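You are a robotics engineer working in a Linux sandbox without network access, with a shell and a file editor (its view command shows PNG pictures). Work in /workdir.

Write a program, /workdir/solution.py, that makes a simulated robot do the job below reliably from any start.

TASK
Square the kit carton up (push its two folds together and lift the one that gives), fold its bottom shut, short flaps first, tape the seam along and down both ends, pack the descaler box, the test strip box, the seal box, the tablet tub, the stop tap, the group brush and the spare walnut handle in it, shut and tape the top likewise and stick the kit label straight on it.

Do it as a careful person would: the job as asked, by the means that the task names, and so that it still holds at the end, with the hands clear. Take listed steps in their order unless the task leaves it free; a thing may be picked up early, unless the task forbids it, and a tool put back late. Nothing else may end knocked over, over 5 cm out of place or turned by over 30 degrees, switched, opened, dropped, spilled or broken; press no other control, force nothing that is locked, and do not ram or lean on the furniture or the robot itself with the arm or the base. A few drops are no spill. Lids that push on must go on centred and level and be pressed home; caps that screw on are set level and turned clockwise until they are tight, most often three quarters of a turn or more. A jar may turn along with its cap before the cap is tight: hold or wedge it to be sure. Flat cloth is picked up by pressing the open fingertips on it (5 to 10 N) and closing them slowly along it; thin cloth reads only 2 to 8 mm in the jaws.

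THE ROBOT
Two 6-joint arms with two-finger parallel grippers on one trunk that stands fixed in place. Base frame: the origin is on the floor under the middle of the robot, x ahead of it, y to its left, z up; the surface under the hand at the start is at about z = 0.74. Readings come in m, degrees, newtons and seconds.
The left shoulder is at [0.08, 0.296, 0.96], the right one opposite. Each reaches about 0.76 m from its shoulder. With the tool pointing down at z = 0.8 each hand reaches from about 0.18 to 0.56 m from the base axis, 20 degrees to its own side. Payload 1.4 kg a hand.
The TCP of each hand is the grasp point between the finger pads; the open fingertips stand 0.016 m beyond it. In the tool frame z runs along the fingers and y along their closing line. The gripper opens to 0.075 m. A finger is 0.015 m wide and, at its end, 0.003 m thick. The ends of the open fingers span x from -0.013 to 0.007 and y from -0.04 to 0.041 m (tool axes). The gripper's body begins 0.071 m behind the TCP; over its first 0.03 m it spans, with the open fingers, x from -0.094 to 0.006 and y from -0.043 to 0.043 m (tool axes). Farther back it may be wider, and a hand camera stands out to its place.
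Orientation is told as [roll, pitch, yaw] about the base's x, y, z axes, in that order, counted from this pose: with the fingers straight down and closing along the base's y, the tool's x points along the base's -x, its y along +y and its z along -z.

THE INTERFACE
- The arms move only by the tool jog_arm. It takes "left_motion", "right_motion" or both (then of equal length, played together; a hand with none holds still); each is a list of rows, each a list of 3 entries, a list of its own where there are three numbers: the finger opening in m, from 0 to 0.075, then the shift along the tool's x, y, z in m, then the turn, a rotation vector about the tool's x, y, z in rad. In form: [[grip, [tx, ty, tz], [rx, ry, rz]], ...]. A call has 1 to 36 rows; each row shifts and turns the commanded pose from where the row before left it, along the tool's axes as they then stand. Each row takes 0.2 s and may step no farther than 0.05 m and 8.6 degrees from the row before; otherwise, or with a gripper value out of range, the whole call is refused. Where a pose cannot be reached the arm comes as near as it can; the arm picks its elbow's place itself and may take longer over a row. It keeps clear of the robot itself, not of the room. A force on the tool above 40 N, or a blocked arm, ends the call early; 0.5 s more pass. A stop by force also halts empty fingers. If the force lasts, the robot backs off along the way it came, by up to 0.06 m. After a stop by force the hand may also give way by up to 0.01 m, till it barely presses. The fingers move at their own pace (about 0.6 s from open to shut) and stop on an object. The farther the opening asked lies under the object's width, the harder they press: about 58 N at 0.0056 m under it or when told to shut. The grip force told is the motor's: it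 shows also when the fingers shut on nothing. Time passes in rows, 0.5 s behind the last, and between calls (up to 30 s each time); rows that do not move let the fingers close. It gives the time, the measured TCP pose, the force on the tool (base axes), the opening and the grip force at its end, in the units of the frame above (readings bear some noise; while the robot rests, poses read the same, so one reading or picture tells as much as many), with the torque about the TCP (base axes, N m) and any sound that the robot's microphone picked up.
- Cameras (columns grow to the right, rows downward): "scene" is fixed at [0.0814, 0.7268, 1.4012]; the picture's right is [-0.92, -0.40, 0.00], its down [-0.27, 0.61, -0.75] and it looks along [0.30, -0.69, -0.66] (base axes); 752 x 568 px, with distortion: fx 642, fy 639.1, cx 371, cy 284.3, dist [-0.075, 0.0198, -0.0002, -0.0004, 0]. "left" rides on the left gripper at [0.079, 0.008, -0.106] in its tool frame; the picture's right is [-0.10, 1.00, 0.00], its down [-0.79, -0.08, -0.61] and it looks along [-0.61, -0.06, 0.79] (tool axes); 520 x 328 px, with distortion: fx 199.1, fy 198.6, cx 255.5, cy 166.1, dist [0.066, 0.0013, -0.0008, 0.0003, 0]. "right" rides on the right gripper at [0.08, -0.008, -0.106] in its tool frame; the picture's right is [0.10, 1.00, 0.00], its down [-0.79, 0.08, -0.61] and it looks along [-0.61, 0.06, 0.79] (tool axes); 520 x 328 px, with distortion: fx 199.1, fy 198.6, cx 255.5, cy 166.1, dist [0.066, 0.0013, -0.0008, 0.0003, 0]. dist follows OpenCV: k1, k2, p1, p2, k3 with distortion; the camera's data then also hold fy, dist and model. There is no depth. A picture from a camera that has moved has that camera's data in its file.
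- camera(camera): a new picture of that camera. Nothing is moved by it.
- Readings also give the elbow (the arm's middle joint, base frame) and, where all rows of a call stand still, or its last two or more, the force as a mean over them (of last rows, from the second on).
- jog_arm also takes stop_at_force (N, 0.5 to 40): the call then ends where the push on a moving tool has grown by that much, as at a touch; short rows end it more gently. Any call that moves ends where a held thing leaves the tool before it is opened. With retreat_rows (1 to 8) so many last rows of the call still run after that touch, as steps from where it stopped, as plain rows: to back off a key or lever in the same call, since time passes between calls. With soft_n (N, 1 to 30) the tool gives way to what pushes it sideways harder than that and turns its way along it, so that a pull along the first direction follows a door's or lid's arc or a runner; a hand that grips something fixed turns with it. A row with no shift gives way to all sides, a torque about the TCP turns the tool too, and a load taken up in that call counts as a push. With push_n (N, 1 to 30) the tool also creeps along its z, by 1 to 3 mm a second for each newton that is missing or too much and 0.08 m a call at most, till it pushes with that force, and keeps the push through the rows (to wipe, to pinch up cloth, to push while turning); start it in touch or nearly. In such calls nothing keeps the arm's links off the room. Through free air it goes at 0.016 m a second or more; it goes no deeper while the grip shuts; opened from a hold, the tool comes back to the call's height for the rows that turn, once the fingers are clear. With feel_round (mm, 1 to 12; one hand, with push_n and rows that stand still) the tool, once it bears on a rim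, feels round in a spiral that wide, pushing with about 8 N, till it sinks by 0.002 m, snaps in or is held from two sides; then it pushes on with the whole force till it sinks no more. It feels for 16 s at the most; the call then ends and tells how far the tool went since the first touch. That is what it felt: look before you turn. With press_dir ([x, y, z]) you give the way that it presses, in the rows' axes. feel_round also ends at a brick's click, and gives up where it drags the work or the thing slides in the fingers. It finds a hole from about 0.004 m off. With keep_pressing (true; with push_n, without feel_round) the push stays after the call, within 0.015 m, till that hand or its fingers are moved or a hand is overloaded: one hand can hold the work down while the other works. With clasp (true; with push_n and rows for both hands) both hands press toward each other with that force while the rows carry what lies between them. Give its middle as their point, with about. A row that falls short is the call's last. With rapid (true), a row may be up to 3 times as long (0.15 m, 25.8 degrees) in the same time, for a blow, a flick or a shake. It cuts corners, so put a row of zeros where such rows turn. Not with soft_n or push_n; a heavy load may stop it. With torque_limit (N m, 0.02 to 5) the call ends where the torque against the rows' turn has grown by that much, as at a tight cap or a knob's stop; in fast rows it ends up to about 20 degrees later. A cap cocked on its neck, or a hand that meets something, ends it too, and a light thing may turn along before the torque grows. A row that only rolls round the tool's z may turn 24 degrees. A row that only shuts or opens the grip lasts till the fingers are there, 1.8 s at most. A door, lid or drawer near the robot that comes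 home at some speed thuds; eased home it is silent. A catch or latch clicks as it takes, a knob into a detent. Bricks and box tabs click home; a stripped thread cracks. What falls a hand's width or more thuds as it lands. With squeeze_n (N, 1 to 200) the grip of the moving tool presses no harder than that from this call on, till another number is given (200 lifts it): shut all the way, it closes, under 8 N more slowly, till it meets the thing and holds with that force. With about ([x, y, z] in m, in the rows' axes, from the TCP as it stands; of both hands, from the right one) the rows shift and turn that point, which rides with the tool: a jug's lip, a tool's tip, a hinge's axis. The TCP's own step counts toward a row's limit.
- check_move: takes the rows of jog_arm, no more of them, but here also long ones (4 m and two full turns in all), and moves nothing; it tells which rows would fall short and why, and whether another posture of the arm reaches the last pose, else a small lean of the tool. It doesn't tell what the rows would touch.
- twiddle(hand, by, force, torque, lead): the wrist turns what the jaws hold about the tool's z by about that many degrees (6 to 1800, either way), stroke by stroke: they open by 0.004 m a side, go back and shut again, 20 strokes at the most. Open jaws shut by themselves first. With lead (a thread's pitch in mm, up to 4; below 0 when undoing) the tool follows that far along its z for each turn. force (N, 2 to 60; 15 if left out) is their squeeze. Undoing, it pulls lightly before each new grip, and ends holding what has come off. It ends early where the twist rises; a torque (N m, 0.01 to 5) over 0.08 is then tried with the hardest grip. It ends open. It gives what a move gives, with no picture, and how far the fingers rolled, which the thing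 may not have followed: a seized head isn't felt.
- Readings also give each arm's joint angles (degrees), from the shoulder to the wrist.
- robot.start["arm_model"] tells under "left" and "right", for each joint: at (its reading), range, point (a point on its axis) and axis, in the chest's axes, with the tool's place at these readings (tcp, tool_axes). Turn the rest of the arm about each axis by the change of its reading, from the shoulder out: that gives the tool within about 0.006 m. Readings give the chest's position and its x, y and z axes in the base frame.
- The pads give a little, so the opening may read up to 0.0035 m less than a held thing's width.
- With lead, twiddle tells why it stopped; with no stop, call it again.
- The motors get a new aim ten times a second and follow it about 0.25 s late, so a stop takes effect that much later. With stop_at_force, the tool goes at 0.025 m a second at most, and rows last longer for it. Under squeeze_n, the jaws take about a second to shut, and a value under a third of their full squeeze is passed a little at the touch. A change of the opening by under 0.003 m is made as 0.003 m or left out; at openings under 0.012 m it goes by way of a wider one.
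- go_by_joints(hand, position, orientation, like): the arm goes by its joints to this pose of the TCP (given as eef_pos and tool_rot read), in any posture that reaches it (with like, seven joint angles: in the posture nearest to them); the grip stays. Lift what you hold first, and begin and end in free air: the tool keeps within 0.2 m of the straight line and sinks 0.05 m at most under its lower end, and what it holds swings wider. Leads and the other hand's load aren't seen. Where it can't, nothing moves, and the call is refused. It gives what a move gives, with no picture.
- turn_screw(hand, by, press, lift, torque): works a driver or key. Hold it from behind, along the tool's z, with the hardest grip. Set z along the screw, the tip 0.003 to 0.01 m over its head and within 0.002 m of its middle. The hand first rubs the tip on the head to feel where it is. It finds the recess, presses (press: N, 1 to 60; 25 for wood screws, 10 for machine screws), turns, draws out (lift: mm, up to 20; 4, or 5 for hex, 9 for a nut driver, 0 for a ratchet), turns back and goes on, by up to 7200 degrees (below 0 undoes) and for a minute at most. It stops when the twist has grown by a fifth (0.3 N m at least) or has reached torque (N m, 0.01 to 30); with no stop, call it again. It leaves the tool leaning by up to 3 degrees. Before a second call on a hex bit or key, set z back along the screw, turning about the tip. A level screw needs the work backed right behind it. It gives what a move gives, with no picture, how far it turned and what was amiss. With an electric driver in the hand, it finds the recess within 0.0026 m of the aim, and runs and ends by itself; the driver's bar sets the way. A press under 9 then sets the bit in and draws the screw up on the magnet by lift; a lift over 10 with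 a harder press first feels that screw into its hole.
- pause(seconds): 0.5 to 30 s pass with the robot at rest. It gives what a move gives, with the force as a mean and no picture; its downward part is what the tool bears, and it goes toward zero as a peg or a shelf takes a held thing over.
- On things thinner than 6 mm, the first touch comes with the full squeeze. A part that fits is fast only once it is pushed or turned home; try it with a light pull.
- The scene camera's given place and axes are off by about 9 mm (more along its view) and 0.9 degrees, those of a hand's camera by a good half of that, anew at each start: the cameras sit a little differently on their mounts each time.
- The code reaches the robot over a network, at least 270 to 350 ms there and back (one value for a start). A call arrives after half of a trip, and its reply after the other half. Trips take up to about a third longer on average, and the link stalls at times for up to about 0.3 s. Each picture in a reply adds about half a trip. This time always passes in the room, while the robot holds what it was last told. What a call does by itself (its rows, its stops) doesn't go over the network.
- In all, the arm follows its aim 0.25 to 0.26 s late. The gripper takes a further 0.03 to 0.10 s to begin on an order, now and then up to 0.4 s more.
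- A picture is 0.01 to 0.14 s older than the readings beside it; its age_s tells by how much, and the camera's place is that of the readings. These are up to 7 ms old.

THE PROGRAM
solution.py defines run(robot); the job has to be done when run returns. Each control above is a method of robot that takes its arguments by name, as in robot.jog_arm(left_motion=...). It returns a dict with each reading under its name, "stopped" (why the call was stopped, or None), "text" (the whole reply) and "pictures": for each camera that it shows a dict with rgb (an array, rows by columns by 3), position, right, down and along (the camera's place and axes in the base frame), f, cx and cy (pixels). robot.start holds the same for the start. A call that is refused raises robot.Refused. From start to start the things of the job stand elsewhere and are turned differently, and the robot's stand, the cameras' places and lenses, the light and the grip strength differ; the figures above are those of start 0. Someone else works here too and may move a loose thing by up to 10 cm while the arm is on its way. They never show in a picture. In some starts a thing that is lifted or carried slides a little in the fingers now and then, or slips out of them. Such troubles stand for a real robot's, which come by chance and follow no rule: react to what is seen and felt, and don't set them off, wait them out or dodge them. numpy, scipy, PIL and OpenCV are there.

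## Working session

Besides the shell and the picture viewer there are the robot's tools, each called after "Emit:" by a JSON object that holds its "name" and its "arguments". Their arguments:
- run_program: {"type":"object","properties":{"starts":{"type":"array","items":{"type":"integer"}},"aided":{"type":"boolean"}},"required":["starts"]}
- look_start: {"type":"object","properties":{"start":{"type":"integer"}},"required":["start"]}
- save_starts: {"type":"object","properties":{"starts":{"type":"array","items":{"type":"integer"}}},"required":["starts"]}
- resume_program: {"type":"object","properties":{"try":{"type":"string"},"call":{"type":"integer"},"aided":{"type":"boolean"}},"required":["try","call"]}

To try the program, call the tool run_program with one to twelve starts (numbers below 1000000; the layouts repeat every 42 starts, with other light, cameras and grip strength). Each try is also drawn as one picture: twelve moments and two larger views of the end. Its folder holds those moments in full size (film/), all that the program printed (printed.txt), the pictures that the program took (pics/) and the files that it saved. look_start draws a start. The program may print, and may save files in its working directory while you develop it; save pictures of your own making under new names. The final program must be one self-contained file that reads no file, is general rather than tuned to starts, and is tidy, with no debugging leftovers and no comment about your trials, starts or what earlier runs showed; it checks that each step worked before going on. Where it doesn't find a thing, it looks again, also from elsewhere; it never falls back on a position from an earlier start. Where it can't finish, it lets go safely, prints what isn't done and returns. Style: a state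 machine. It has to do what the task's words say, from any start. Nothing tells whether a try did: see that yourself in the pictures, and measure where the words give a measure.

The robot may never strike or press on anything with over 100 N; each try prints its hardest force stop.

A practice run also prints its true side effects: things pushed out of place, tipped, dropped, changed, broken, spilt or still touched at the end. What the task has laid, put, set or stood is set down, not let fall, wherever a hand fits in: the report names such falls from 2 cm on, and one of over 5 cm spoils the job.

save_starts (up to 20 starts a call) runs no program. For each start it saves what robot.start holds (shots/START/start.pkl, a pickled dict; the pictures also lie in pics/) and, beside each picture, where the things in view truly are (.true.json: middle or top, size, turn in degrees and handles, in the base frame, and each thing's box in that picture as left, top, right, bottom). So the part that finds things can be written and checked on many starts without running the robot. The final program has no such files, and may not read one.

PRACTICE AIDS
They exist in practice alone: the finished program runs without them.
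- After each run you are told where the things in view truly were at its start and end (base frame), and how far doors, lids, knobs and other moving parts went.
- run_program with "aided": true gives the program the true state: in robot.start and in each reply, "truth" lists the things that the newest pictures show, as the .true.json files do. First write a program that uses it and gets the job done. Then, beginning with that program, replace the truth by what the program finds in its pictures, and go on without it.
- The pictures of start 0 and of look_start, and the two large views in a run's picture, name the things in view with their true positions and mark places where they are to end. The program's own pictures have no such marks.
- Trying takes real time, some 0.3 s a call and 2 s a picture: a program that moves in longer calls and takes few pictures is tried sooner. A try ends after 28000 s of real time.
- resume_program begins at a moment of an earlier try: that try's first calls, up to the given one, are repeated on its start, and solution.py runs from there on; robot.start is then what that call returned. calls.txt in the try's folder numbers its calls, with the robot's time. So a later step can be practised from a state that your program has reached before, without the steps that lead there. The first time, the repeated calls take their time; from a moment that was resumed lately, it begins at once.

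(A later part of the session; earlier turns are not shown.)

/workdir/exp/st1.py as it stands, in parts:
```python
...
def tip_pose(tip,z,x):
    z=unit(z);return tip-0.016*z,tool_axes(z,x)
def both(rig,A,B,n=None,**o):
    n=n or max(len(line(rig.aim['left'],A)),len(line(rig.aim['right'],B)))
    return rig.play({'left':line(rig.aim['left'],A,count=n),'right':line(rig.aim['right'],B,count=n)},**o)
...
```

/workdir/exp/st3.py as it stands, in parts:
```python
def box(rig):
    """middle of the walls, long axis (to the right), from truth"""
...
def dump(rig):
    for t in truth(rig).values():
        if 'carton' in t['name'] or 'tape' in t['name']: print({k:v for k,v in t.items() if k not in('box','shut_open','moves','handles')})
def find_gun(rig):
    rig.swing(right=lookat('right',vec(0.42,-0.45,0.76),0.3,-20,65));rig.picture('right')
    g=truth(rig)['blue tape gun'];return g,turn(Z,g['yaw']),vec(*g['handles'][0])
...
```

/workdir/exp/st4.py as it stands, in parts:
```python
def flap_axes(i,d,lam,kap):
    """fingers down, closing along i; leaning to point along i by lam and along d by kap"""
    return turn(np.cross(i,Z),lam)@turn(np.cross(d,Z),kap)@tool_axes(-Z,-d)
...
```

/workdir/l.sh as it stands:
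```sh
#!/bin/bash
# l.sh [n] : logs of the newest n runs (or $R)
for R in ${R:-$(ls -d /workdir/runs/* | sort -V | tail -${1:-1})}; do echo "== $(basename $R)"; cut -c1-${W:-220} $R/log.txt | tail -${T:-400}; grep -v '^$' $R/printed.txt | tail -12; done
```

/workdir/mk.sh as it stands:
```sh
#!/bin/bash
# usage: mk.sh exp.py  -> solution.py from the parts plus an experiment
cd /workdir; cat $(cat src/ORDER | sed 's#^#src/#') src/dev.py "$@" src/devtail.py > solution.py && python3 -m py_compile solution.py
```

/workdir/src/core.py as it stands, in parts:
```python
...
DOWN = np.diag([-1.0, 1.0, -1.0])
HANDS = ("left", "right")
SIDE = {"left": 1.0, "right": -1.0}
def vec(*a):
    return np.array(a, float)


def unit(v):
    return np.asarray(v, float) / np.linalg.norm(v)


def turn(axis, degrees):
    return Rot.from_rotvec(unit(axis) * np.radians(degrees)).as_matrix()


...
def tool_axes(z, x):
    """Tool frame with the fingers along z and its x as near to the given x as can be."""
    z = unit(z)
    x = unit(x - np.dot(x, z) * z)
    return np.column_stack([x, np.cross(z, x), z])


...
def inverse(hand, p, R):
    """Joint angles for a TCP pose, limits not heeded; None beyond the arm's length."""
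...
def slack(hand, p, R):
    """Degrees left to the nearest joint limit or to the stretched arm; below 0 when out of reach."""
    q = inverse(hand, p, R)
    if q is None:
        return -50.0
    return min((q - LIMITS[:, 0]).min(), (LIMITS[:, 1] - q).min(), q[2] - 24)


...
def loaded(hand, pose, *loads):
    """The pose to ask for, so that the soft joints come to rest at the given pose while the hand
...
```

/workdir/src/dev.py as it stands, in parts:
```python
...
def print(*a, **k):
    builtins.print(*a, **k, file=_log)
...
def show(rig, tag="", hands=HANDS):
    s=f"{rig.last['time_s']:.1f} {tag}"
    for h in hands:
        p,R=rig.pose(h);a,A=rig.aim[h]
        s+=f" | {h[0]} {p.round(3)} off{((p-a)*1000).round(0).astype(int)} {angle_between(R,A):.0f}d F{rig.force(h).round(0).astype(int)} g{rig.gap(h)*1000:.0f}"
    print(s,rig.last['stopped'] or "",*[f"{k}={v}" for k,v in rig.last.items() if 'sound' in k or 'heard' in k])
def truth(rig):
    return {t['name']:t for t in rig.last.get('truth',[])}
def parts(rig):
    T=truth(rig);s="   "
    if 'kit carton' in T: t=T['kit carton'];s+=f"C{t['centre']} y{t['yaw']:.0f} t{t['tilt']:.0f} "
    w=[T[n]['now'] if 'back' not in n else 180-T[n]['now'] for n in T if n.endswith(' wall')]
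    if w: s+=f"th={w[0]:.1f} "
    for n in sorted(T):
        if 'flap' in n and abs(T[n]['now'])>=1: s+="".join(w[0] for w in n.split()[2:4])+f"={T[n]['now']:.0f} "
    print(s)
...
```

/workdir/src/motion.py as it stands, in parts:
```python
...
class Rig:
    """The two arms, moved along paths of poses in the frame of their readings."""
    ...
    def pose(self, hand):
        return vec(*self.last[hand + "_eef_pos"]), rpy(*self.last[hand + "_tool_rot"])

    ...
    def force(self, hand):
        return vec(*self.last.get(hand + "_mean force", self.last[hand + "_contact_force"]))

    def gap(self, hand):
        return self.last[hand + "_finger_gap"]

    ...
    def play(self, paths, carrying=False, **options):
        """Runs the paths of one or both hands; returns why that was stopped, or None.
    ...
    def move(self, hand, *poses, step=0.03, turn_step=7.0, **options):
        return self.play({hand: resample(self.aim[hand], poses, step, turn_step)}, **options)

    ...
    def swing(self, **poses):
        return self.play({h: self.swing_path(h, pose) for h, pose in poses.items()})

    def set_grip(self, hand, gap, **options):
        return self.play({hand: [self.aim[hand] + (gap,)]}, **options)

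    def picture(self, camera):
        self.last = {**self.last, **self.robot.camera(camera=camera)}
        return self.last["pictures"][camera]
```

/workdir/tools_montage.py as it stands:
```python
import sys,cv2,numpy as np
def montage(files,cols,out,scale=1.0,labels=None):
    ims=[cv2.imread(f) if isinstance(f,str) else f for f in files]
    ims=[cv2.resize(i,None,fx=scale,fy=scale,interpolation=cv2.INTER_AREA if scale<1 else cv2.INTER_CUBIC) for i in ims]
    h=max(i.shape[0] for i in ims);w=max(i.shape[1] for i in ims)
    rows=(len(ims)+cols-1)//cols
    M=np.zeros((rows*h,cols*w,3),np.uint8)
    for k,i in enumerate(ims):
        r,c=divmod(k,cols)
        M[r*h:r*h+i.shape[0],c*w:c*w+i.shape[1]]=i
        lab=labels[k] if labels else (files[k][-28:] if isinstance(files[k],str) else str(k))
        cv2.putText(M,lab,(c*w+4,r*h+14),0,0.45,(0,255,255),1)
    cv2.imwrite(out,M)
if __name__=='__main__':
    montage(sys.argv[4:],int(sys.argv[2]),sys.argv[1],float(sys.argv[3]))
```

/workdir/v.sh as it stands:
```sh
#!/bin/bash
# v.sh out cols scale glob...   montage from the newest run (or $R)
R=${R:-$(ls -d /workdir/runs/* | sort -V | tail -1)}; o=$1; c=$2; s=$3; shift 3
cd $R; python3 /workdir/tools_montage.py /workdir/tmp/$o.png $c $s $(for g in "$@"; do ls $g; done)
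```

```bash
cd /workdir && ./l.sh; tail -2 runs/056*/calls.txt
```

```text
== 056_start14
172.0 pinched | l [ 0.329 -0.02   0.965] off[ 0 -6 16] 4d F[-2  0  3] g3 
   C[0.296, -0.056, 0.877] y-58 t90 th=92.1 bb=-1 fb=54 lb=95 rb=97 
   C[0.291, -0.052, 0.876] y-57 t90 th=89.4 bb=-1 fb=27 lb=95 rb=97 
   C[0.291, -0.052, 0.876] y-57 t90 th=89.4 bb=-1 fb=27 lb=95 rb=97 
184.2 press 40 | l [ 0.348 -0.007  0.996] off[-3 -5  9] 2d F[-4  4 -2] g75 
   C[0.297, -0.047, 0.876] y-57 t90 th=89.3 bb=-1 fb=32 lb=95 rb=96 
186.0 press 60 | l [0.357 0.003 0.979] off[-4 -7 14] 3d F[0 0 2] g75 
   C[0.315, -0.032, 0.876] y-59 t90 th=89.1 bb=-1 fb=33 lb=95 rb=96 
187.8 press 90 | l [0.365 0.011 0.949] off[-1 -9 23] 4d F[-5  4  7] g75 
   C[0.34, -0.017, 0.876] y-59 t90 th=88.5 bb=-1 fb=29 lb=95 rb=96 
   C[0.34, -0.017, 0.876] y-59 t90 th=88.4 bb=-1 fb=28 lb=95 rb=96 
202.6 pinched | l [0.437 0.046 0.992] off[ 8 -7 50] 6d F[ 0 -2 18] g3 
   C[0.349, -0.021, 0.876] y-59 t86 th=90.6 bb=45 fb=29 lb=95 rb=96 
   C[0.342, -0.025, 0.876] y-57 t90 th=88.3 bb=22 fb=28 lb=95 rb=96 
   C[0.342, -0.025, 0.876] y-57 t90 th=88.3 bb=22 fb=28 lb=95 rb=96 
214.8 press 40 | l [0.424 0.034 0.993] off[5 1 6] 2d F[ 3 -2  3] g75 
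   C[0.33, -0.035, 0.876] y-55 t90 th=87.7 bb=24 fb=28 lb=95 rb=96 
216.5 press 60 | l [0.407 0.028 0.972] off[6 1 9] 2d F[ 6 -3  2] g75 
   C[0.311, -0.051, 0.876] y-53 t90 th=87.7 bb=24 fb=28 lb=95 rb=96 
218.2 press 90 | l [0.394 0.029 0.949] off[23 -7 46] 9d F[ 1  1 15] g75 
   C[0.298, -0.062, 0.876] y-52 t90 th=87.7 bb=23 fb=28 lb=95 rb=96 
   C[0.297, -0.062, 0.876] y-51 t90 th=87.7 bb=23 fb=28 lb=95 rb=96 
{'name': 'blue tape gun', 'centre': [0.443, -0.446, 0.769], 'size': [0.307, 0.125, 0.058], 'yaw': 2.0, 'tilt': 0, 'foot_top_z': [0.74, 0.798], 'handles': [[0.35, -0.467, 0.769]]}
113 225.8 s camera
114 226.4 s camera
```

```bash
cd /workdir && cat > exp/e32.py <<'E'
def long_pose(h,top,u,phi,dz=0,out=0,F=0):
    w=np.cross(Z,u);s=SIDE[h];i=-s*w;a=np.radians(phi)
    along=np.interp(phi,[35,55,85],[0.0,0.025,0.05]);r=np.interp(phi,[30,90],[0.068,0.06])
    tip=top-(0.087+out)*i+r*(np.cos(a)*Z+np.sin(a)*i)+0.002*(np.sin(a)*Z-np.cos(a)*i)+dz*Z-s*along*u
    z=-Z+0.5*i+0.6*u if h=='left' else -Z+0.7*i-0.4*u
    return loaded(h,tip_pose(tip,z,-X),(tip,F*(np.cos(a)*i-np.sin(a)*Z)))
def finish_long(rig,hold=2):
    c,u,w=box(rig);top=c+0.051*Z
    P=lambda h,*a,**k:long_pose(h,top,u,*a,**k)
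    rig.grip={h:0.0 for h in HANDS}
    rig.swing(**{h:P(h,20,dz=0.05,out=0.025) for h in HANDS})
    both(rig,*[P(h,20,out=0.015) for h in HANDS]);show(rig,'ready');parts(rig)
    t=20
    for goal in (30,45,60,75,92):
        A=np.linspace(t,goal,int(abs(goal-t)/5)+1)[1:];t=goal
        rig.play({h:[P(h,a,F=np.interp(a,[25,50,90],[0,4,6])) for a in A] for h in HANDS});show(rig,f'phi {goal}');parts(rig)
    rig.picture('scene');rig.robot.pause(seconds=hold)
    rig.play({h:[P(h,a) for a in (80,70,60,50)] for h in HANDS})
    both(rig,*[P(h,50,dz=0.05,out=0.06) for h in HANDS]);parts(rig)
def run(robot):
    rig=Rig(robot);rig.picture('scene')
    rig.swing(right=(vec(0.3,-0.25,1.03),turn(Y,-20)@DOWN))
    finish_long(rig);rig.picture('scene')
E
./mk.sh exp/st1.py exp/st3.py exp/st4.py exp/st5.py exp/e32.py
```

```text
(no output)
```

Emit:
{"name": "resume_program", "arguments": {"try": "runs/056_start14", "call": 114, "aided": true}}

```text
start 14: the program ran to its end; ended at 249 s after 14 calls; force stops 0; side effects: none; picture: runs/057_start14/film.png
truly, at the start (base frame, m): kit carton middle [0.415, -0.025, 0.742], turned -90.0 degrees; descaler box middle [0.626, 0.173, 0.757], turned 66.0 degrees; kit carton inside top [0.37, -0.025, 0.828], turned -90.0 degrees; test strip box middle [0.344, 0.323, 0.751], turned -66.0 degrees; seal box middle [0.538, 0.19, 0.753], turned -97.0 degrees; tablet tub middle [0.43, 0.33, 0.759], turned 130.0 degrees; stop tap middle [0.59, 0.268, 0.758], turned 49.0 degrees; group brush middle [0.644, 0.07, 0.755], turned -170.0 degrees; spare walnut handle middle [0.637, -0.099, 0.754], turned 162.0 degrees; kit label middle [0.645, -0.25, 0.815], turned -90.0 degrees; kit carton back bottom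 flap middle [0.321, -0.195, 0.752], turned to 0.0 degrees (shut 90.0, open 0.0); kit carton front bottom flap middle [0.321, -0.025, 0.742], turned to 0.0 degrees (shut 90.0, open 0.0); kit carton left bottom flap middle [0.325, 0.01, 0.749], turned to 0.0 degrees (shut 90.0, open 0.0); kit carton right bottom flap middle [0.325, -0.23, 0.745], turned to -0.0 degrees (shut 90.0, open 0.0); kit carton back wall middle [0.415, -0.195, 0.752], turned to 178.0 degrees (shut 90.0, open 0.0); kit carton left wall middle [0.415, 0.01, 0.749], turned to 2.0 degrees (shut 90.0, open 0.0)
truly, at the end (base frame, m): kit carton middle [0.301, -0.062, 0.876], turned -48.0 degrees; descaler box middle [0.626, 0.173, 0.757], turned 66.0 degrees; kit carton inside top [0.366, -0.004, 0.921], turned -48.0 degrees; test strip box middle [0.344, 0.323, 0.751], turned -66.0 degrees; seal box middle [0.54, 0.21, 0.753], turned -94.0 degrees; tablet tub middle [0.442, 0.302, 0.766], turned -177.0 degrees; stop tap middle [0.59, 0.268, 0.758], turned 49.0 degrees; group brush middle [0.644, 0.07, 0.755], turned -170.0 degrees; spare walnut handle middle [0.637, -0.099, 0.754], turned 162.0 degrees; kit label middle [0.645, -0.25, 0.815], turned -90.0 degrees; kit carton front bottom flap middle [0.326, -0.04, 0.954], turned to 51.3 degrees (shut 90.0, open 0.0); kit carton back bottom flap middle [0.41, 0.028, 0.955], turned to 49.8 degrees (shut 90.0, open 0.0); kit carton back wall middle [0.434, 0.05, 0.876], turned to 92.3 degrees (shut 90.0, open 0.0); kit carton right bottom flap middle [0.422, -0.064, 0.918], turned to 96.3 degrees (shut 90.0, open 0.0); kit carton left bottom flap middle [0.314, 0.051, 0.92], turned to 94.6 degrees (shut 90.0, open 0.0); kit carton right wall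 middle [0.45, -0.096, 0.876], turned to 87.7 degrees (shut 90.0, open 0.0)
truly, parts that move: kit carton back bottom flap turns from 90 (shut) to 0 (open) degrees: 0 at the start, -3 to 88.3 on the way, 49.8 at the end; kit carton front bottom flap turns from 90 (shut) to 0 (open) degrees: 0 at the start, -1 to 90.4 on the way, 51.3 at the end; kit carton left bottom flap turns from 90 (shut) to 0 (open) degrees: 0 at the start, 0 to 100.4 on the way, 94.6 at the end; kit carton right bottom flap turns from 90 (shut) to 0 (open) degrees: -0 at the start, -0 to 100.7 on the way, 96.3 at the end; kit carton back wall turns from 90 (shut) to 0 (open) degrees: 178 at the start, 87.8 to 178 on the way, 92.3 at the end; kit carton left wall turns from 90 (shut) to 0 (open) degrees: 2 at the start, 2 to 92.1 on the way, 92.1 at the end; kit carton right wall turns from 90 (shut) to 0 (open) degrees: 87.7 at the start, 87.7 to 92.2 on the way, 87.7 at the end; kit carton left top flap turns from 90 (shut) to 0 (open) degrees: 0.9 at the start, 0.9 to 0.9 on the way, 0.9 at the end
```

```bash
cd /workdir && ./l.sh; tail -1 runs/057*/calls.txt
```

```text
== 057_start14
233.6 ready | l [0.428 0.054 1.   ] off[ 1  0 -4] 1d F[2 0 1] g0 | r [ 0.298 -0.069  1.005] off[ 0 -1  1] 1d F[-1  0  2] g0 
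   C[0.297, -0.062, 0.876] y-51 t90 th=87.7 bb=23 fb=28 lb=95 rb=96 
234.9 phi 30 | l [0.41  0.039 0.997] off[ 6  3 -1] 1d F[-4  3 -1] g0 | r [ 0.315 -0.055  0.996] off[-6 -5 -4] 1d F[-3 -2 -1] g0 
   C[0.297, -0.063, 0.876] y-51 t90 th=87.7 bb=27 fb=33 lb=95 rb=96 
236.4 phi 45 | l [0.395 0.037 0.989] off[16  0  8] 4d F[2 1 2] g0 | r [ 0.327 -0.053  0.986] off[-17   0   3] 3d F[-4 -1  4] g0 
   C[0.299, -0.064, 0.876] y-51 t90 th=90.0 bb=41 fb=47 lb=95 rb=96 
237.9 phi 60 | l [0.384 0.039 0.979] off[23 -9 19] 7d F[ 6 -2  6] g0 | r [ 0.335 -0.053  0.976] off[-24  11  14] 6d F[-6  1  4] g0 
   C[0.3, -0.065, 0.876] y-50 t90 th=92.2 bb=52 fb=59 lb=95 rb=96 
239.4 phi 75 | l [0.372 0.044 0.962] off[ 20 -15  22] 7d F[ 1 -1  4] g0 | r [ 0.344 -0.058  0.962] off[-19  16  23] 7d F[-4  1  7] g0 
   C[0.3, -0.065, 0.876] y-50 t90 th=92.1 bb=69 fb=74 lb=95 rb=96 
240.9 phi 92 | l [0.366 0.051 0.943] off[ 14 -19  25] 7d F[ 5 -4  6] g0 | r [ 0.349 -0.062  0.948] off[-11  24  33] 9d F[-2  2 10] g0 
   C[0.3, -0.065, 0.876] y-50 t90 th=92.2 bb=88 fb=90 lb=95 rb=96 
   C[0.301, -0.062, 0.876] y-48 t90 th=87.7 bb=50 fb=51 lb=95 rb=96 
128 248.3 s camera
```

```bash
cd /workdir
cat > exp/st6.py <<'E'
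ROLLER=vec(0.235,-0.033,0);GUN_COM=vec(0.115,0.01,0)
def gun_tool(t,flip,x=0.025):
    t=np.radians(t);return vec(x,0,-0.006),tool_axes(vec(np.sin(t),0,-np.cos(t)),flip*X)
def flat_gun(hp,yaw,grasp,dz=0,load=0):
    G=turn(Z,yaw);return loaded('right',(hp+G@grasp[0]+dz*Z,G@grasp[1]),(hp+G@GUN_COM+dz*Z,load*Z))
def regrasp(rig,yaw2=65,t2=20):
    g,G,hp=find_gun(rig);yaw=g['yaw'];A=gun_tool(20,-1);B=gun_tool(t2,1)
    rig.grip['right']=0.06
    rig.swing(right=flat_gun(hp,yaw,A,0.08));rig.move('right',flat_gun(hp,yaw,A),step=0.015)
    rig.set_grip('right',0,squeeze_n=200);show(rig,'grip',['right'])
    rig.move('right',flat_gun(hp,yaw,A,0.0,4),flat_gun(hp,yaw,A,0.025,4),step=0.01)
    rig.move('right',*[flat_gun(hp,y,A,0.025,4) for y in np.linspace(yaw,yaw2,10)])
    rig.move('right',flat_gun(hp,yaw2,A,0.0,4),flat_gun(hp,yaw2,A),step=0.01);show(rig,'set',['right'])
    rig.set_grip('right',0.06);rig.move('right',flat_gun(hp,yaw2,A,0.09))
    rig.swing(right=flat_gun(hp,yaw2,B,0.09));rig.picture('right');g=truth(rig)['blue tape gun'];print(g)
    hp=vec(*g['handles'][0]);yaw2=g['yaw']
    rig.move('right',flat_gun(hp,yaw2,B),step=0.015)
    rig.set_grip('right',0);show(rig,'grip',['right'])
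    rig.move('right',flat_gun(hp,yaw2,B,0.0,4),flat_gun(hp,yaw2,B,0.05,4),step=0.01)
    return B
def gun_pose(grasp,p,alpha,v,F=0*Z):
    """roller centre at p, handle raised by alpha over the way of travel v; F is what the roller exerts"""
    a=np.radians(alpha);xg=-(np.cos(a)*v+np.sin(a)*Z);zg=np.cross(Z,v)
    G=np.column_stack([xg,np.cross(zg,xg),zg])
    return loaded('right',(p+G@(grasp[0]-ROLLER),G@grasp[1]),(p+G@(GUN_COM-ROLLER),4*Z),(p,F))
def gun_rep(rig,grasp,tag,o,v):
    p,R=rig.pose('right');G=R@grasp[1].T;r=p+G@(ROLLER-grasp[0])-o;w=np.cross(Z,v)
    g=truth(rig).get('blue tape gun')
    print(f"{tag}: roller v{r@v:.3f} w{r@w:.3f} z{r[2]:.3f} alpha {np.degrees(np.arctan2(-G[2,0],-G[:,0]@v)):.0f} zg.z {G[2,2]:.2f} F{rig.force('right').round(0)} g{rig.gap('right')*1000:.0f}",rig.last['stopped'] or '',*[f"{k}={v}" for k,v in rig.last.items() if 'sound' in k or 'heard' in k])
E
cat > exp/e33.py <<'E'
def run(robot):
    rig=Rig(robot);rig.picture('scene');c,u,w=box(rig);top=c+0.053*Z;v=-u
    rig.swing(left=(vec(0.33,0.22,1.03),turn(Y,-20)@DOWN),right=(vec(0.3,-0.3,1.03),turn(Y,-20)@DOWN))
    B=regrasp(rig);rig.picture('scene')
    p,R=rig.aim['right'];rig.move('right',(p+0.12*Z,R))
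    P=gun_pose(B,top+0.22*u-0.02*Z,95,v);print(slack('right',*P),inverse('right',*P))
    rig.swing(right=P);gun_rep(rig,B,'upright',top,v);rig.picture('scene');print(truth(rig).get('blue tape gun'));parts(rig)
E
./mk.sh exp/st1.py exp/st3.py exp/st4.py exp/st5.py exp/st6.py exp/e33.py
```

```text
(no output)
```

Emit:
{"name": "resume_program", "arguments": {"try": "runs/057_start14", "call": 128, "aided": true}}

```text
start 14: the program ran to its end; ended at 289 s after 21 calls; force stops 0; side effects: wk gun is still touched; picture: runs/058_start14/film.png
truly, at the start (base frame, m): kit carton middle [0.415, -0.025, 0.742], turned -90.0 degrees; descaler box middle [0.626, 0.173, 0.757], turned 66.0 degrees; kit carton inside top [0.37, -0.025, 0.828], turned -90.0 degrees; test strip box middle [0.344, 0.323, 0.751], turned -66.0 degrees; seal box middle [0.538, 0.19, 0.753], turned -97.0 degrees; tablet tub middle [0.43, 0.33, 0.759], turned 130.0 degrees; stop tap middle [0.59, 0.268, 0.758], turned 49.0 degrees; group brush middle [0.644, 0.07, 0.755], turned -170.0 degrees; spare walnut handle middle [0.637, -0.099, 0.754], turned 162.0 degrees; kit label middle [0.645, -0.25, 0.815], turned -90.0 degrees; kit carton back bottom flap middle [0.321, -0.195, 0.752], turned to 0.0 degrees (shut 90.0, open 0.0); kit carton front bottom flap middle [0.321, -0.025, 0.742], turned to 0.0 degrees (shut 90.0, open 0.0); kit carton left bottom flap middle [0.325, 0.01, 0.749], turned to 0.0 degrees (shut 90.0, open 0.0); kit carton right bottom flap middle [0.325, -0.23, 0.745], turned to -0.0 degrees (shut 90.0, open 0.0); kit carton back wall middle [0.415, -0.195, 0.752], turned to 178.0 degrees (shut 90.0, open 0.0); kit carton left wall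 middle [0.415, 0.01, 0.749], turned to 2.0 degrees (shut 90.0, open 0.0)
truly, at the end (base frame, m): kit carton middle [0.301, -0.062, 0.876], turned -48.0 degrees; descaler box middle [0.626, 0.173, 0.757], turned 66.0 degrees; kit carton inside top [0.366, -0.004, 0.921], turned -48.0 degrees; test strip box middle [0.344, 0.323, 0.751], turned -66.0 degrees; seal box middle [0.54, 0.21, 0.753], turned -94.0 degrees; tablet tub middle [0.442, 0.302, 0.766], turned -177.0 degrees; stop tap middle [0.59, 0.268, 0.758], turned 49.0 degrees; group brush middle [0.644, 0.07, 0.755], turned -170.0 degrees; spare walnut handle middle [0.637, -0.099, 0.754], turned 162.0 degrees; kit label middle [0.645, -0.25, 0.815], turned -90.0 degrees; blue tape gun middle [0.565, -0.214, 1.035], turned 145.0 degrees; kit carton left bottom flap middle [0.314, 0.051, 0.92], turned to 94.6 degrees (shut 90.0, open 0.0); kit carton back bottom flap middle [0.41, 0.028, 0.955], turned to 49.8 degrees (shut 90.0, open 0.0); kit carton back wall middle [0.434, 0.05, 0.876], turned to 92.3 degrees (shut 90.0, open 0.0); kit carton right bottom flap middle [0.422, -0.064, 0.918], turned to 96.3 degrees (shut 90.0, open 0.0); kit carton right wall middle [0.45, -0.096, 0.876], turned to 87.7 degrees (shut 90.0, open 0.0)
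truly, parts that move: kit carton back bottom flap turns from 90 (shut) to 0 (open) degrees: 0 at the start, 0 to 88.3 on the way, 49.8 at the end; kit carton front bottom flap turns from 90 (shut) to 0 (open) degrees: 0 at the start, 0 to 90.4 on the way, 51.3 at the end; kit carton left bottom flap turns from 90 (shut) to 0 (open) degrees: 0 at the start, 0 to 94.6 on the way, 94.6 at the end; kit carton right bottom flap turns from 90 (shut) to 0 (open) degrees: -0 at the start, -0 to 96.4 on the way, 96.3 at the end; kit carton back wall turns from 90 (shut) to 0 (open) degrees: 178 at the start, 87.8 to 178 on the way, 92.3 at the end; kit carton left wall turns from 90 (shut) to 0 (open) degrees: 2 at the start, 2 to 2 on the way, 2 at the end; kit carton right wall turns from 90 (shut) to 0 (open) degrees: 87.7 at the start, 87.7 to 92.2 on the way, 87.7 at the end; kit carton front top flap turns from 90 (shut) to 0 (open) degrees: 0.4 at the start, 0.4 to 0.4 on the way, 0.4 at the end
```

```bash
cd /workdir && ./l.sh; tail -1 runs/058*/calls.txt; ./v.sh a 2 1 'pics/1*_scene.png'
```

```text
== 058_start14
258.6 grip | r [ 0.375 -0.47   0.766] off[ 0 -4  3] 1d F[-1  1  1] g22 
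265.9 set | r [ 0.357 -0.451  0.762] off[-3 -7 -1] 2d F[-1  0 -1] g22 
{'name': 'blue tape gun', 'centre': [0.372, -0.369, 0.769], 'size': [0.307, 0.125, 0.058], 'yaw': 69.0, 'tilt': 0, 'foot_top_z': [0.74, 0.798], 'handles': [[0.355, -0.463, 0.769]]}
278.6 grip | r [ 0.365 -0.442  0.766] off[ 1 -2  3] 1d F[-1  0  2] g22 
46.147229654638636 [ -0.2857  10.8156  83.9424  15.7918  48.1472 -12.907 ]
upright: roller v-0.221 w0.004 z-0.025 alpha 95 zg.z 0.01 F[-5.  1. -8.] g22 
{'name': 'blue tape gun', 'centre': [0.565, -0.214, 1.035], 'size': [0.307, 0.125, 0.058], 'yaw': 145.0, 'tilt': 89, 'foot_top_z': [0.874, 1.195], 'handles': [[0.562, -0.208, 1.129]]}
   C[0.301, -0.062, 0.876] y-48 t90 th=87.7 bb=50 lb=95 rb=96 
149 288.8 s camera
```

View /workdir/tmp/a.png

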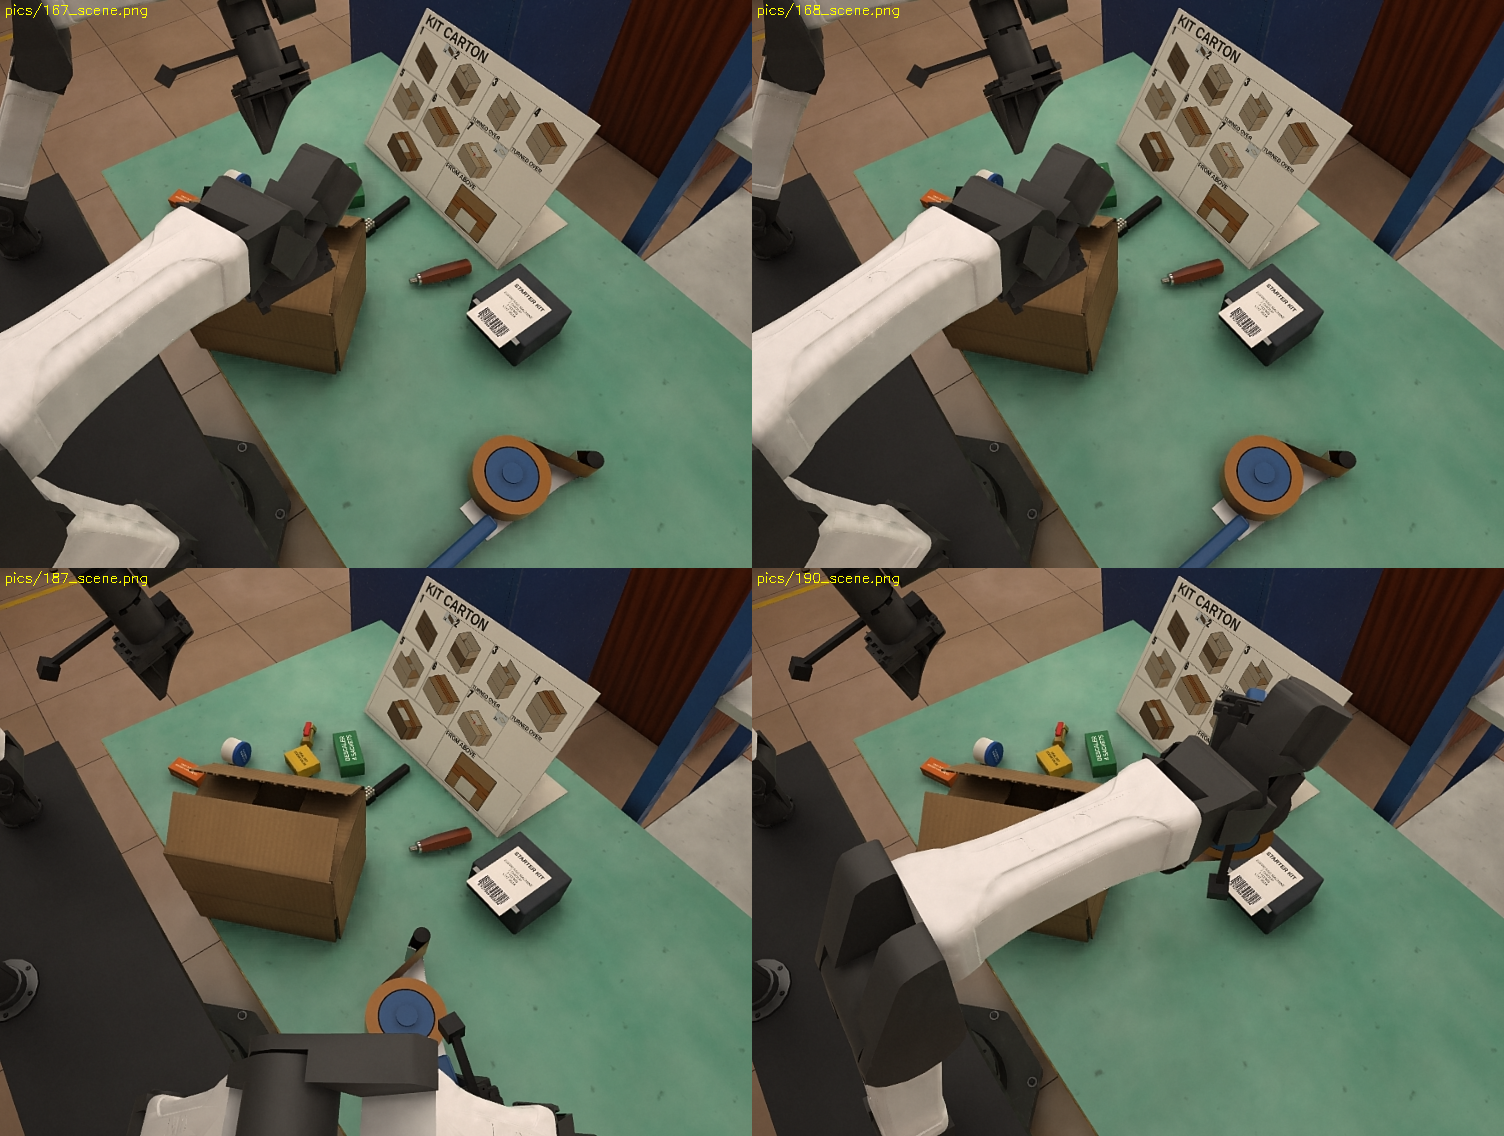

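```bash
cd /workdir && cat >> exp/st6.py <<'E'
def hold_pose(top,u,at,V,dz=0,kap=20):
    R=flap_axes(np.cross(Z,u),u,0,kap);tip=top+at*u+dz*Z
    return loaded('left',(tip-0.016*R[:,2],R),(tip,-V*Z))
def hold_flaps(rig,top,u,at=-0.075):
    rig.grip['left']=0.06
    rig.swing(left=hold_pose(top,u,at,0,0.08))
    rig.move('left',hold_pose(top,u,at,0,0.04),hold_pose(top,u,at,6,0.02),hold_pose(top,u,at,14),step=0.01);show(rig,'hold',['left']);parts(rig)
E
cat > exp/e34.py <<'E'
def run(robot):
    rig=Rig(robot);rig.picture('scene');c,u,w=box(rig);top=c+0.053*Z;v=-u;B=gun_tool(20,1);rig.grip['right']=0
    hold_flaps(rig,top,u);rig.picture('scene');c,u,w=box(rig);top=c+0.053*Z;v=-u;parts(rig)
    o=top-0.008*w;r=0.0115
    def go(tag,*P,**k):
        rig.move('right',*[gun_pose(B,o+a*v+z*Z,al,v,H*v-V*Z) for a,z,al,H,V in P],step=0.01,turn_step=4,**k);gun_rep(rig,B,tag,o,v);parts(rig)
    e=-0.122-r
    go('near',(e-0.02,-0.045,100,0,0))
    go('touch',(e,-0.045,100,2,0));go('press',(e,-0.045,100,5,0));rig.picture('scene');rig.picture('left')
    go('up',(e,-0.005,100,5,0))
    go('corner',*[(-0.122-r*np.cos(a),r*np.sin(a),np.interp(a,[0,1.57],[100,85]),5*np.cos(a),8*np.sin(a)) for a in np.linspace(0,1.57,5)]);rig.picture('left')
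    go('top',(-0.06,r,80,0,8));rig.picture('left')
    go('top',(-0.02,r,80,0,8));rig.picture('left');rig.picture('scene')
    go('lift',(-0.02,0.06,80,0,0));rig.picture('left');rig.picture('scene');dump(rig)
E
./mk.sh exp/st1.py exp/st3.py exp/st4.py exp/st5.py exp/st6.py exp/e34.py
```

```text
(no output)
```

Emit:
{"name": "resume_program", "arguments": {"try": "runs/058_start14", "call": 149, "aided": true}}

```text
start 14: the program ran to its end; ended at 318 s after 20 calls; force stops 0; side effects: wk carton back bottom is still touched; wk carton front bottom is still touched; wk gun is still touched; picture: runs/059_start14/film.png
truly, at the start (base frame, m): kit carton middle [0.415, -0.025, 0.742], turned -90.0 degrees; descaler box middle [0.626, 0.173, 0.757], turned 66.0 degrees; kit carton inside top [0.37, -0.025, 0.828], turned -90.0 degrees; test strip box middle [0.344, 0.323, 0.751], turned -66.0 degrees; seal box middle [0.538, 0.19, 0.753], turned -97.0 degrees; tablet tub middle [0.43, 0.33, 0.759], turned 130.0 degrees; stop tap middle [0.59, 0.268, 0.758], turned 49.0 degrees; group brush middle [0.644, 0.07, 0.755], turned -170.0 degrees; spare walnut handle middle [0.637, -0.099, 0.754], turned 162.0 degrees; kit label middle [0.645, -0.25, 0.815], turned -90.0 degrees; kit carton back bottom flap middle [0.321, -0.195, 0.752], turned to 0.0 degrees (shut 90.0, open 0.0); kit carton front bottom flap middle [0.321, -0.025, 0.742], turned to 0.0 degrees (shut 90.0, open 0.0); kit carton left bottom flap middle [0.325, 0.01, 0.749], turned to 0.0 degrees (shut 90.0, open 0.0); kit carton right bottom flap middle [0.325, -0.23, 0.745], turned to -0.0 degrees (shut 90.0, open 0.0); kit carton back wall middle [0.415, -0.195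, 0.752], turned to 178.0 degrees (shut 90.0, open 0.0); kit carton left wall middle [0.415, 0.01, 0.749], turned to 2.0 degrees (shut 90.0, open 0.0)
truly, at the end (base frame, m): kit carton middle [0.302, -0.06, 0.876], turned -48.0 degrees; descaler box middle [0.626, 0.173, 0.757], turned 66.0 degrees; kit carton inside top [0.366, -0.002, 0.921], turned -48.0 degrees; test strip box middle [0.344, 0.323, 0.751], turned -66.0 degrees; seal box middle [0.54, 0.21, 0.753], turned -94.0 degrees; tablet tub middle [0.442, 0.302, 0.766], turned -177.0 degrees; stop tap middle [0.59, 0.268, 0.758], turned 49.0 degrees; group brush middle [0.644, 0.07, 0.755], turned -170.0 degrees; spare walnut handle middle [0.637, -0.099, 0.754], turned 162.0 degrees; kit label middle [0.645, -0.25, 0.815], turned -90.0 degrees; kit carton left bottom flap middle [0.315, 0.053, 0.92], turned to 94.6 degrees (shut 90.0, open 0.0); kit carton left wall middle [0.288, 0.087, 0.876], turned to 87.7 degrees (shut 90.0, open 0.0); blue tape gun middle [0.398, -0.047, 1.139], turned -38.0 degrees; kit carton back bottom flap middle [0.403, 0.022, 0.927], turned to 90.4 degrees (shut 90.0, open 0.0); kit carton front bottom flap middle [0.334, -0.031, 0.927], turned to 90.4 degrees (shut 90.0, open 0.0); kit carton back wall middle [0.435, 0.051, 0.876], turned to 92.3 degrees (shut 90.0, open 0.0)
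truly, parts that move: kit carton back bottom flap turns from 90 (shut) to 0 (open) degrees: 0 at the start, 0 to 90.4 on the way, 90.4 at the end; kit carton front bottom flap turns from 90 (shut) to 0 (open) degrees: 0 at the start, 0 to 90.4 on the way, 90.4 at the end; kit carton left bottom flap turns from 90 (shut) to 0 (open) degrees: 0 at the start, 0 to 94.6 on the way, 94.6 at the end; kit carton right bottom flap turns from 90 (shut) to 0 (open) degrees: -0 at the start, -0 to 96.3 on the way, 96.3 at the end; kit carton back wall turns from 90 (shut) to 0 (open) degrees: 178 at the start, 92.3 to 178 on the way, 92.3 at the end; kit carton left wall turns from 90 (shut) to 0 (open) degrees: 2 at the start, 2 to 87.7 on the way, 87.7 at the end; kit carton right wall turns from 90 (shut) to 0 (open) degrees: 87.7 at the start, 87.7 to 87.7 on the way, 87.7 at the end; kit carton front top flap turns from 90 (shut) to 0 (open) degrees: 0.4 at the start, 0.4 to 0.4 on the way, 0.4 at the end
```

```bash
cd /workdir && ./l.sh; python3 crop.py a 4 1 0.42 -0.06 0.93 0.16 '*_scene' '*_left'
```

```text
== 059_start14
295.4 hold | l [0.315 0.054 0.949] off[ 25 -22  39] 11d F[ 0  0 18] g60 
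   C[0.301, -0.062, 0.876] y-48 t90 th=87.7 bb=90 fb=90 lb=95 rb=96 
   C[0.301, -0.062, 0.876] y-48 t90 th=87.7 bb=90 fb=90 lb=95 
near: roller v-0.165 w-0.019 z-0.022 alpha 97 zg.z -0.08 F[ 3.  0. -3.] g22 
   C[0.302, -0.062, 0.876] y-48 t90 th=87.7 bb=90 fb=90 lb=95 
touch: roller v-0.131 w-0.014 z-0.024 alpha 99 zg.z -0.07 F[ 2. -2. -3.] g22 
   C[0.302, -0.062, 0.876] y-48 t90 th=87.7 bb=90 fb=90 lb=95 
press: roller v-0.128 w-0.014 z-0.024 alpha 99 zg.z -0.07 F[ 3. -3. -4.] g22  heard=rip
   C[0.302, -0.062, 0.876] y-48 t90 th=87.7 bb=90 fb=90 lb=95 
up: roller v-0.098 w-0.003 z0.018 alpha 103 zg.z -0.06 F[ 1. -1. -7.] g22  heard=rip
   C[0.302, -0.062, 0.876] y-48 t90 th=87.7 bb=90 fb=90 lb=95 
corner: roller v-0.129 w0.019 z-0.002 alpha 83 zg.z 0.03 F[ 0. -0. -4.] g22 
   C[0.303, -0.061, 0.876] y-48 t90 th=87.7 bb=90 fb=90 lb=95 
top: roller v-0.116 w0.043 z-0.021 alpha 72 zg.z 0.11 F[ 4. -2. -2.] g22  heard=snap
   C[0.3, -0.059, 0.878] y-48 t90 th=87.7 bb=90 fb=90 lb=95 
top: roller v-0.104 w0.043 z-0.014 alpha 68 zg.z 0.09 F[ 6. -4.  1.] g22 
   C[0.296, -0.055, 0.881] y-48 t90 th=87.7 bb=90 fb=90 lb=95 
lift: roller v-0.030 w-0.007 z0.072 alpha 75 zg.z -0.08 F[-0. -0. -5.] g22 
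   C[0.302, -0.06, 0.876] y-48 t90 th=87.7 bb=90 fb=90 lb=95 
{'name': 'kit carton', 'centre': [0.302, -0.06, 0.876], 'size': [0.24, 0.101, 0.004], 'yaw': -48.0, 'tilt': 90, 'foot_top_z': [0.826, 0.927]}
{'name': 'kit carton inside', 'top': [0.366, -0.002, 0.921], 'size': [0.228, 0.158], 'yaw': -48.0}
{'name': 'kit carton left bottom flap', 'centre': [0.315, 0.053, 0.92], 'axis': [0.77, 0.64, 0.0], 'pivot': [0.288, 0.087, 0.923], 'now': 94.6}
{'name': 'kit carton left wall', 'centre': [0.288, 0.087, 0.876], 'axis': [0.0, 0.0, 1.0], 'pivot': [0.354, 0.139, 0.876], 'now': 87.7}
{'name': 'blue tape gun', 'centre': [0.398, -0.047, 1.139], 'size': [0.307, 0.125, 0.058], 'yaw': -38.0, 'tilt': 92, 'foot_top_z': [0.973, 1.305]}
{'name': 'kit carton back bottom flap', 'centre': [0.403, 0.022, 0.927], 'axis': [0.67, -0.75, 0.0], 'pivot': [0.435, 0.051, 0.927], 'now': 90.4}
{'name': 'kit carton front bottom flap', 'centre': [0.334, -0.031, 0.927], 'axis': [-0.67, 0.75, 0.0], 'pivot': [0.302, -0.06, 0.927], 'now': 90.4}
{'name': 'kit carton back wall', 'centre': [0.435, 0.051, 0.876], 'axis': [0.0, 0.0, 1.0], 'pivot': [0.514, -0.04, 0.876], 'now': 92.3}
```

View /workdir/tmp/a.png

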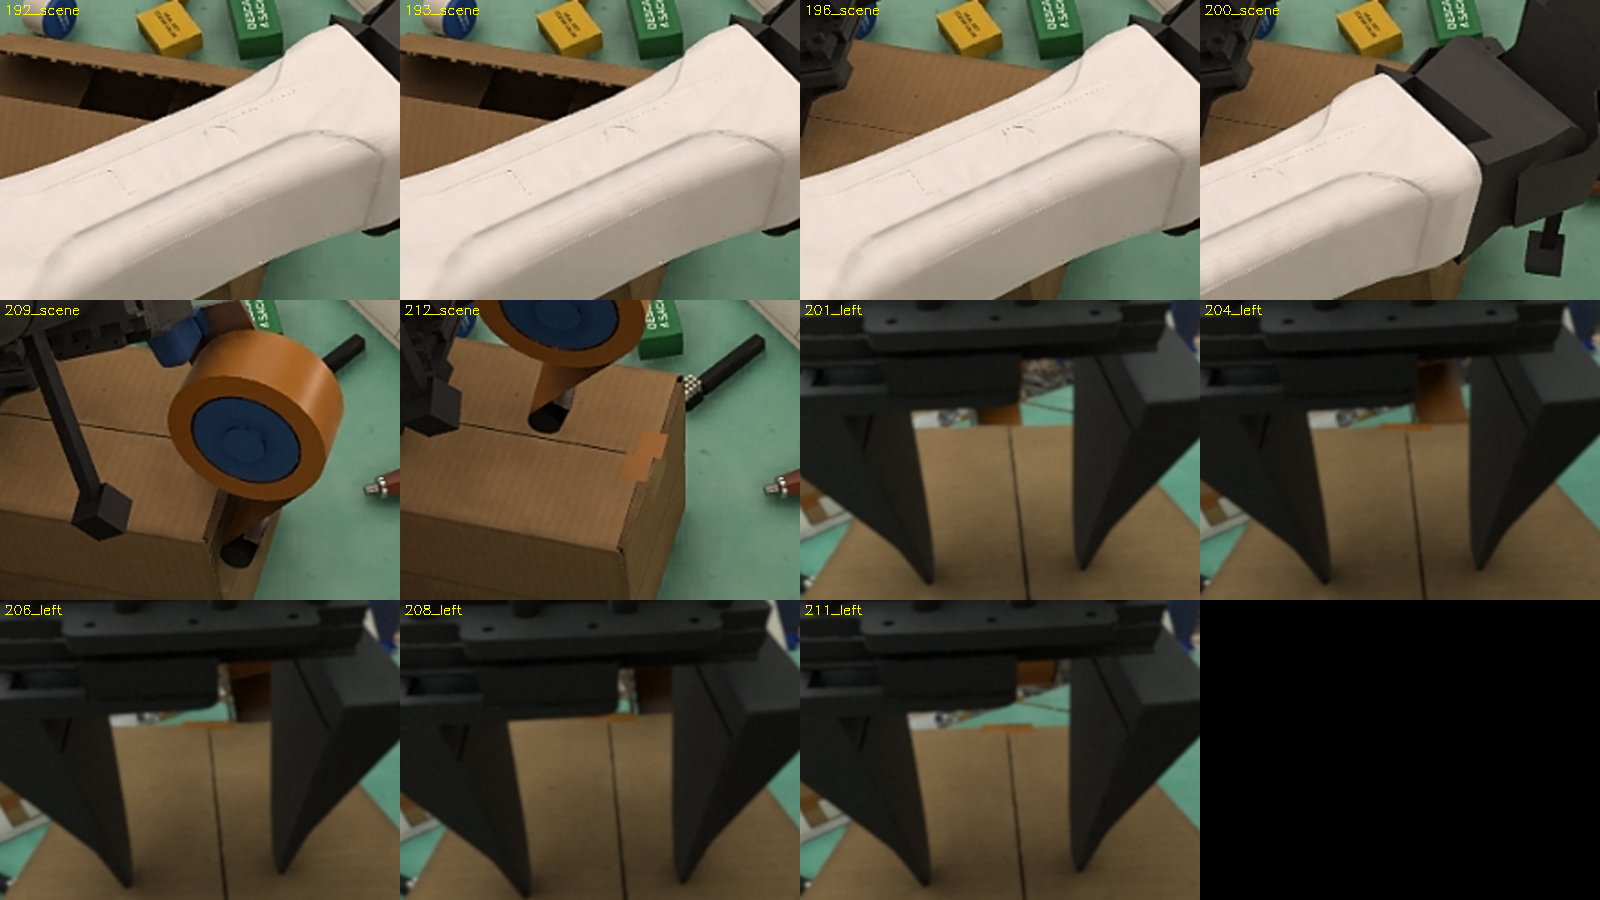

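```bash
cd /workdir
python3 crop.py a 2 2 0.44 -0.09 0.92 0.07 '209_scene' '212_scene'; grep -rn "heard\|rip" runs/059*/printed.txt | head -3
```

```text
(no output)
```

View /workdir/tmp/a.png

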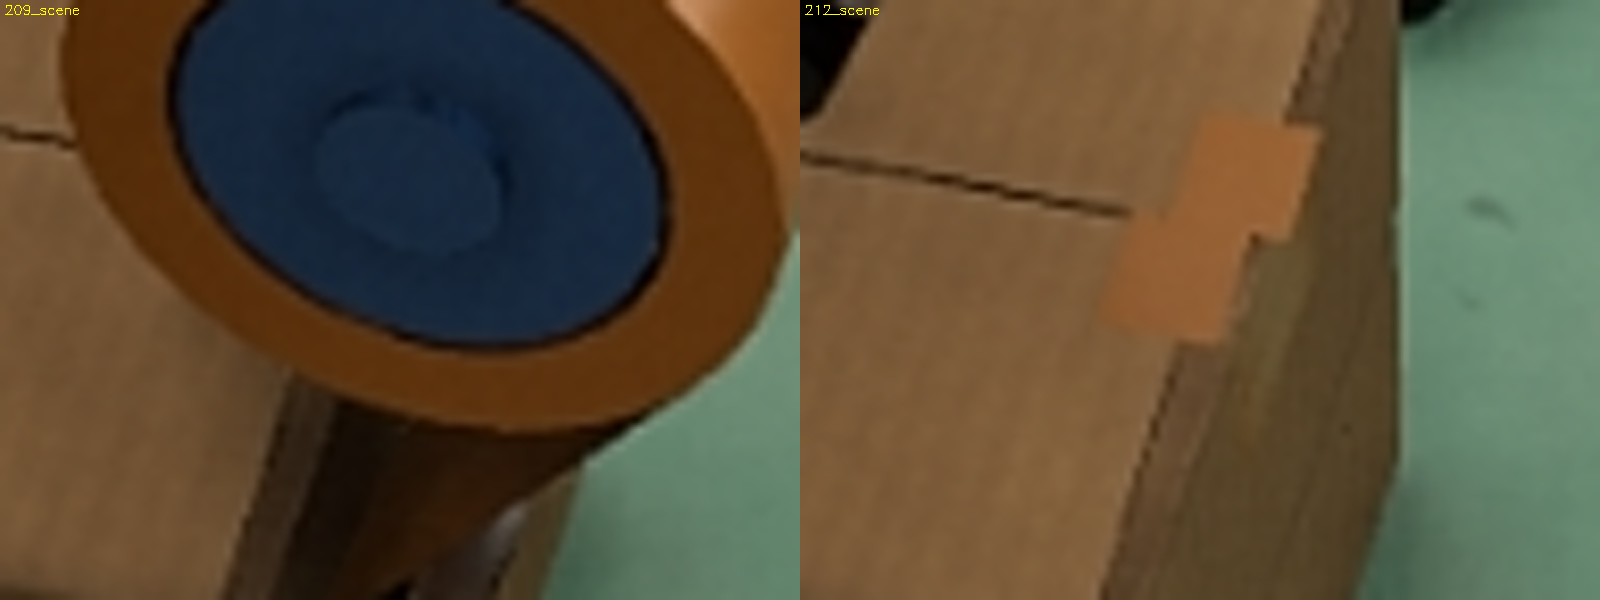

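```bash
cd /workdir && cat >> exp/st6.py <<'E'
def true_roller(rig,grasp):
    g=truth(rig).get('blue tape gun')
    if not g or not g.get('handles'): return None
    p,R=rig.pose('right');G=R@grasp[1].T;hp=vec(*g['handles'][0]);a=unit(G@vec(0.0937,0.0177,0));b=unit(vec(*g['centre'])-hp)
    k=np.cross(a,b);G=Rot.from_rotvec(k).as_matrix()@G
    return hp+G@ROLLER
class Stroke:
    def __init__(s,rig,grasp,o,v):
        s.rig,s.grasp,s.o,s.v=rig,grasp,o,v;s.A=np.array([v,np.cross(Z,v),Z]);s.off=np.zeros(3);s.heard=[]
    def at(s):
        p,R=s.rig.pose('right');return s.A@(p+R@s.grasp[1].T@(ROLLER-s.grasp[0])-s.o)
    def go(s,a,z,al,H=0,V=0,free=None,gain=0.6):
        want=vec(a,0,z)
        s.rig.move('right',gun_pose(s.grasp,s.o+(want+s.off)@s.A,al,s.v,H*s.v-V*Z),step=0.012,turn_step=5)
        e=want-s.at()
        if free is not None: e[free]=0;s.off[free]*=0.5
        s.off=np.clip(s.off+gain*e,-0.04,0.04)
        p,R=s.rig.pose('right');G=R@s.grasp[1].T
        print(f"  want {a*1000:.0f},{z*1000:.0f} a{al:.0f} H{H:.0f} V{V:.0f} at {(s.at()*1000).round().astype(int)} a{np.degrees(np.arctan2(-G[2,0],-G[:,0]@s.v)):.0f} off {(s.off*1000).round().astype(int)}",s.rig.last['stopped'] or '',s.rig.last.get('heard') or '',*(truth(s.rig).get('kit carton',{}).get('centre',[])))
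        return s.at()
E
cat > exp/e35.py <<'E'
def run(robot):
    rig=Rig(robot);rig.picture('scene');c,u,w=box(rig);top=c+0.053*Z;v=-u;B=gun_tool(20,1);rig.grip['right']=0
    S=Stroke(rig,B,top.copy(),v);d=true_roller(rig,B)-(S.o+S.at()@S.A);print('true-read',S.A@d)
    hold_flaps(rig,top,u)
    S.o=top-d;r=0.0115;e=-0.122-r
    for k in range(3): S.go(e-0.025,-0.05,100)
    S.go(e-0.01,-0.05,100);S.go(e,-0.05,100,1.5,0,0);e=S.go(e,-0.05,100,3,0,0)[0]
    for z in (-0.04,-0.03,-0.02,-0.012,-0.005,0.001,0.006,0.010): S.go(e,z,100,2.5,0,0)
    for a,V in ((0.012,1),(0.022,2),(0.032,3),(0.045,4)): S.go(e+a,r,100-a*200,0,V,2)
    for a in np.arange(e+0.06,-0.015,0.015): S.go(a,r,np.interp(a,[e+0.06,-0.02],[88,78]),0,5,2)
    rig.picture('scene');rig.picture('left')
    p,R=rig.pose('left');rig.move('left',(p+0.02*Z,R),(p+0.05*Z+0.06*v+0.06*w,R),step=0.02);rig.picture('scene');parts(rig)
    rig.swing(left=(vec(0.35,0.45,1.0),DOWN))
    for a in np.arange(0,0.111,0.0138): S.go(a,r,np.interp(a,[0,0.11],[72,35]),0,5,2)
    rig.picture('scene');parts(rig)
E
./mk.sh exp/st1.py exp/st3.py exp/st4.py exp/st5.py exp/st6.py exp/e35.py
```

```text
(no output)
```

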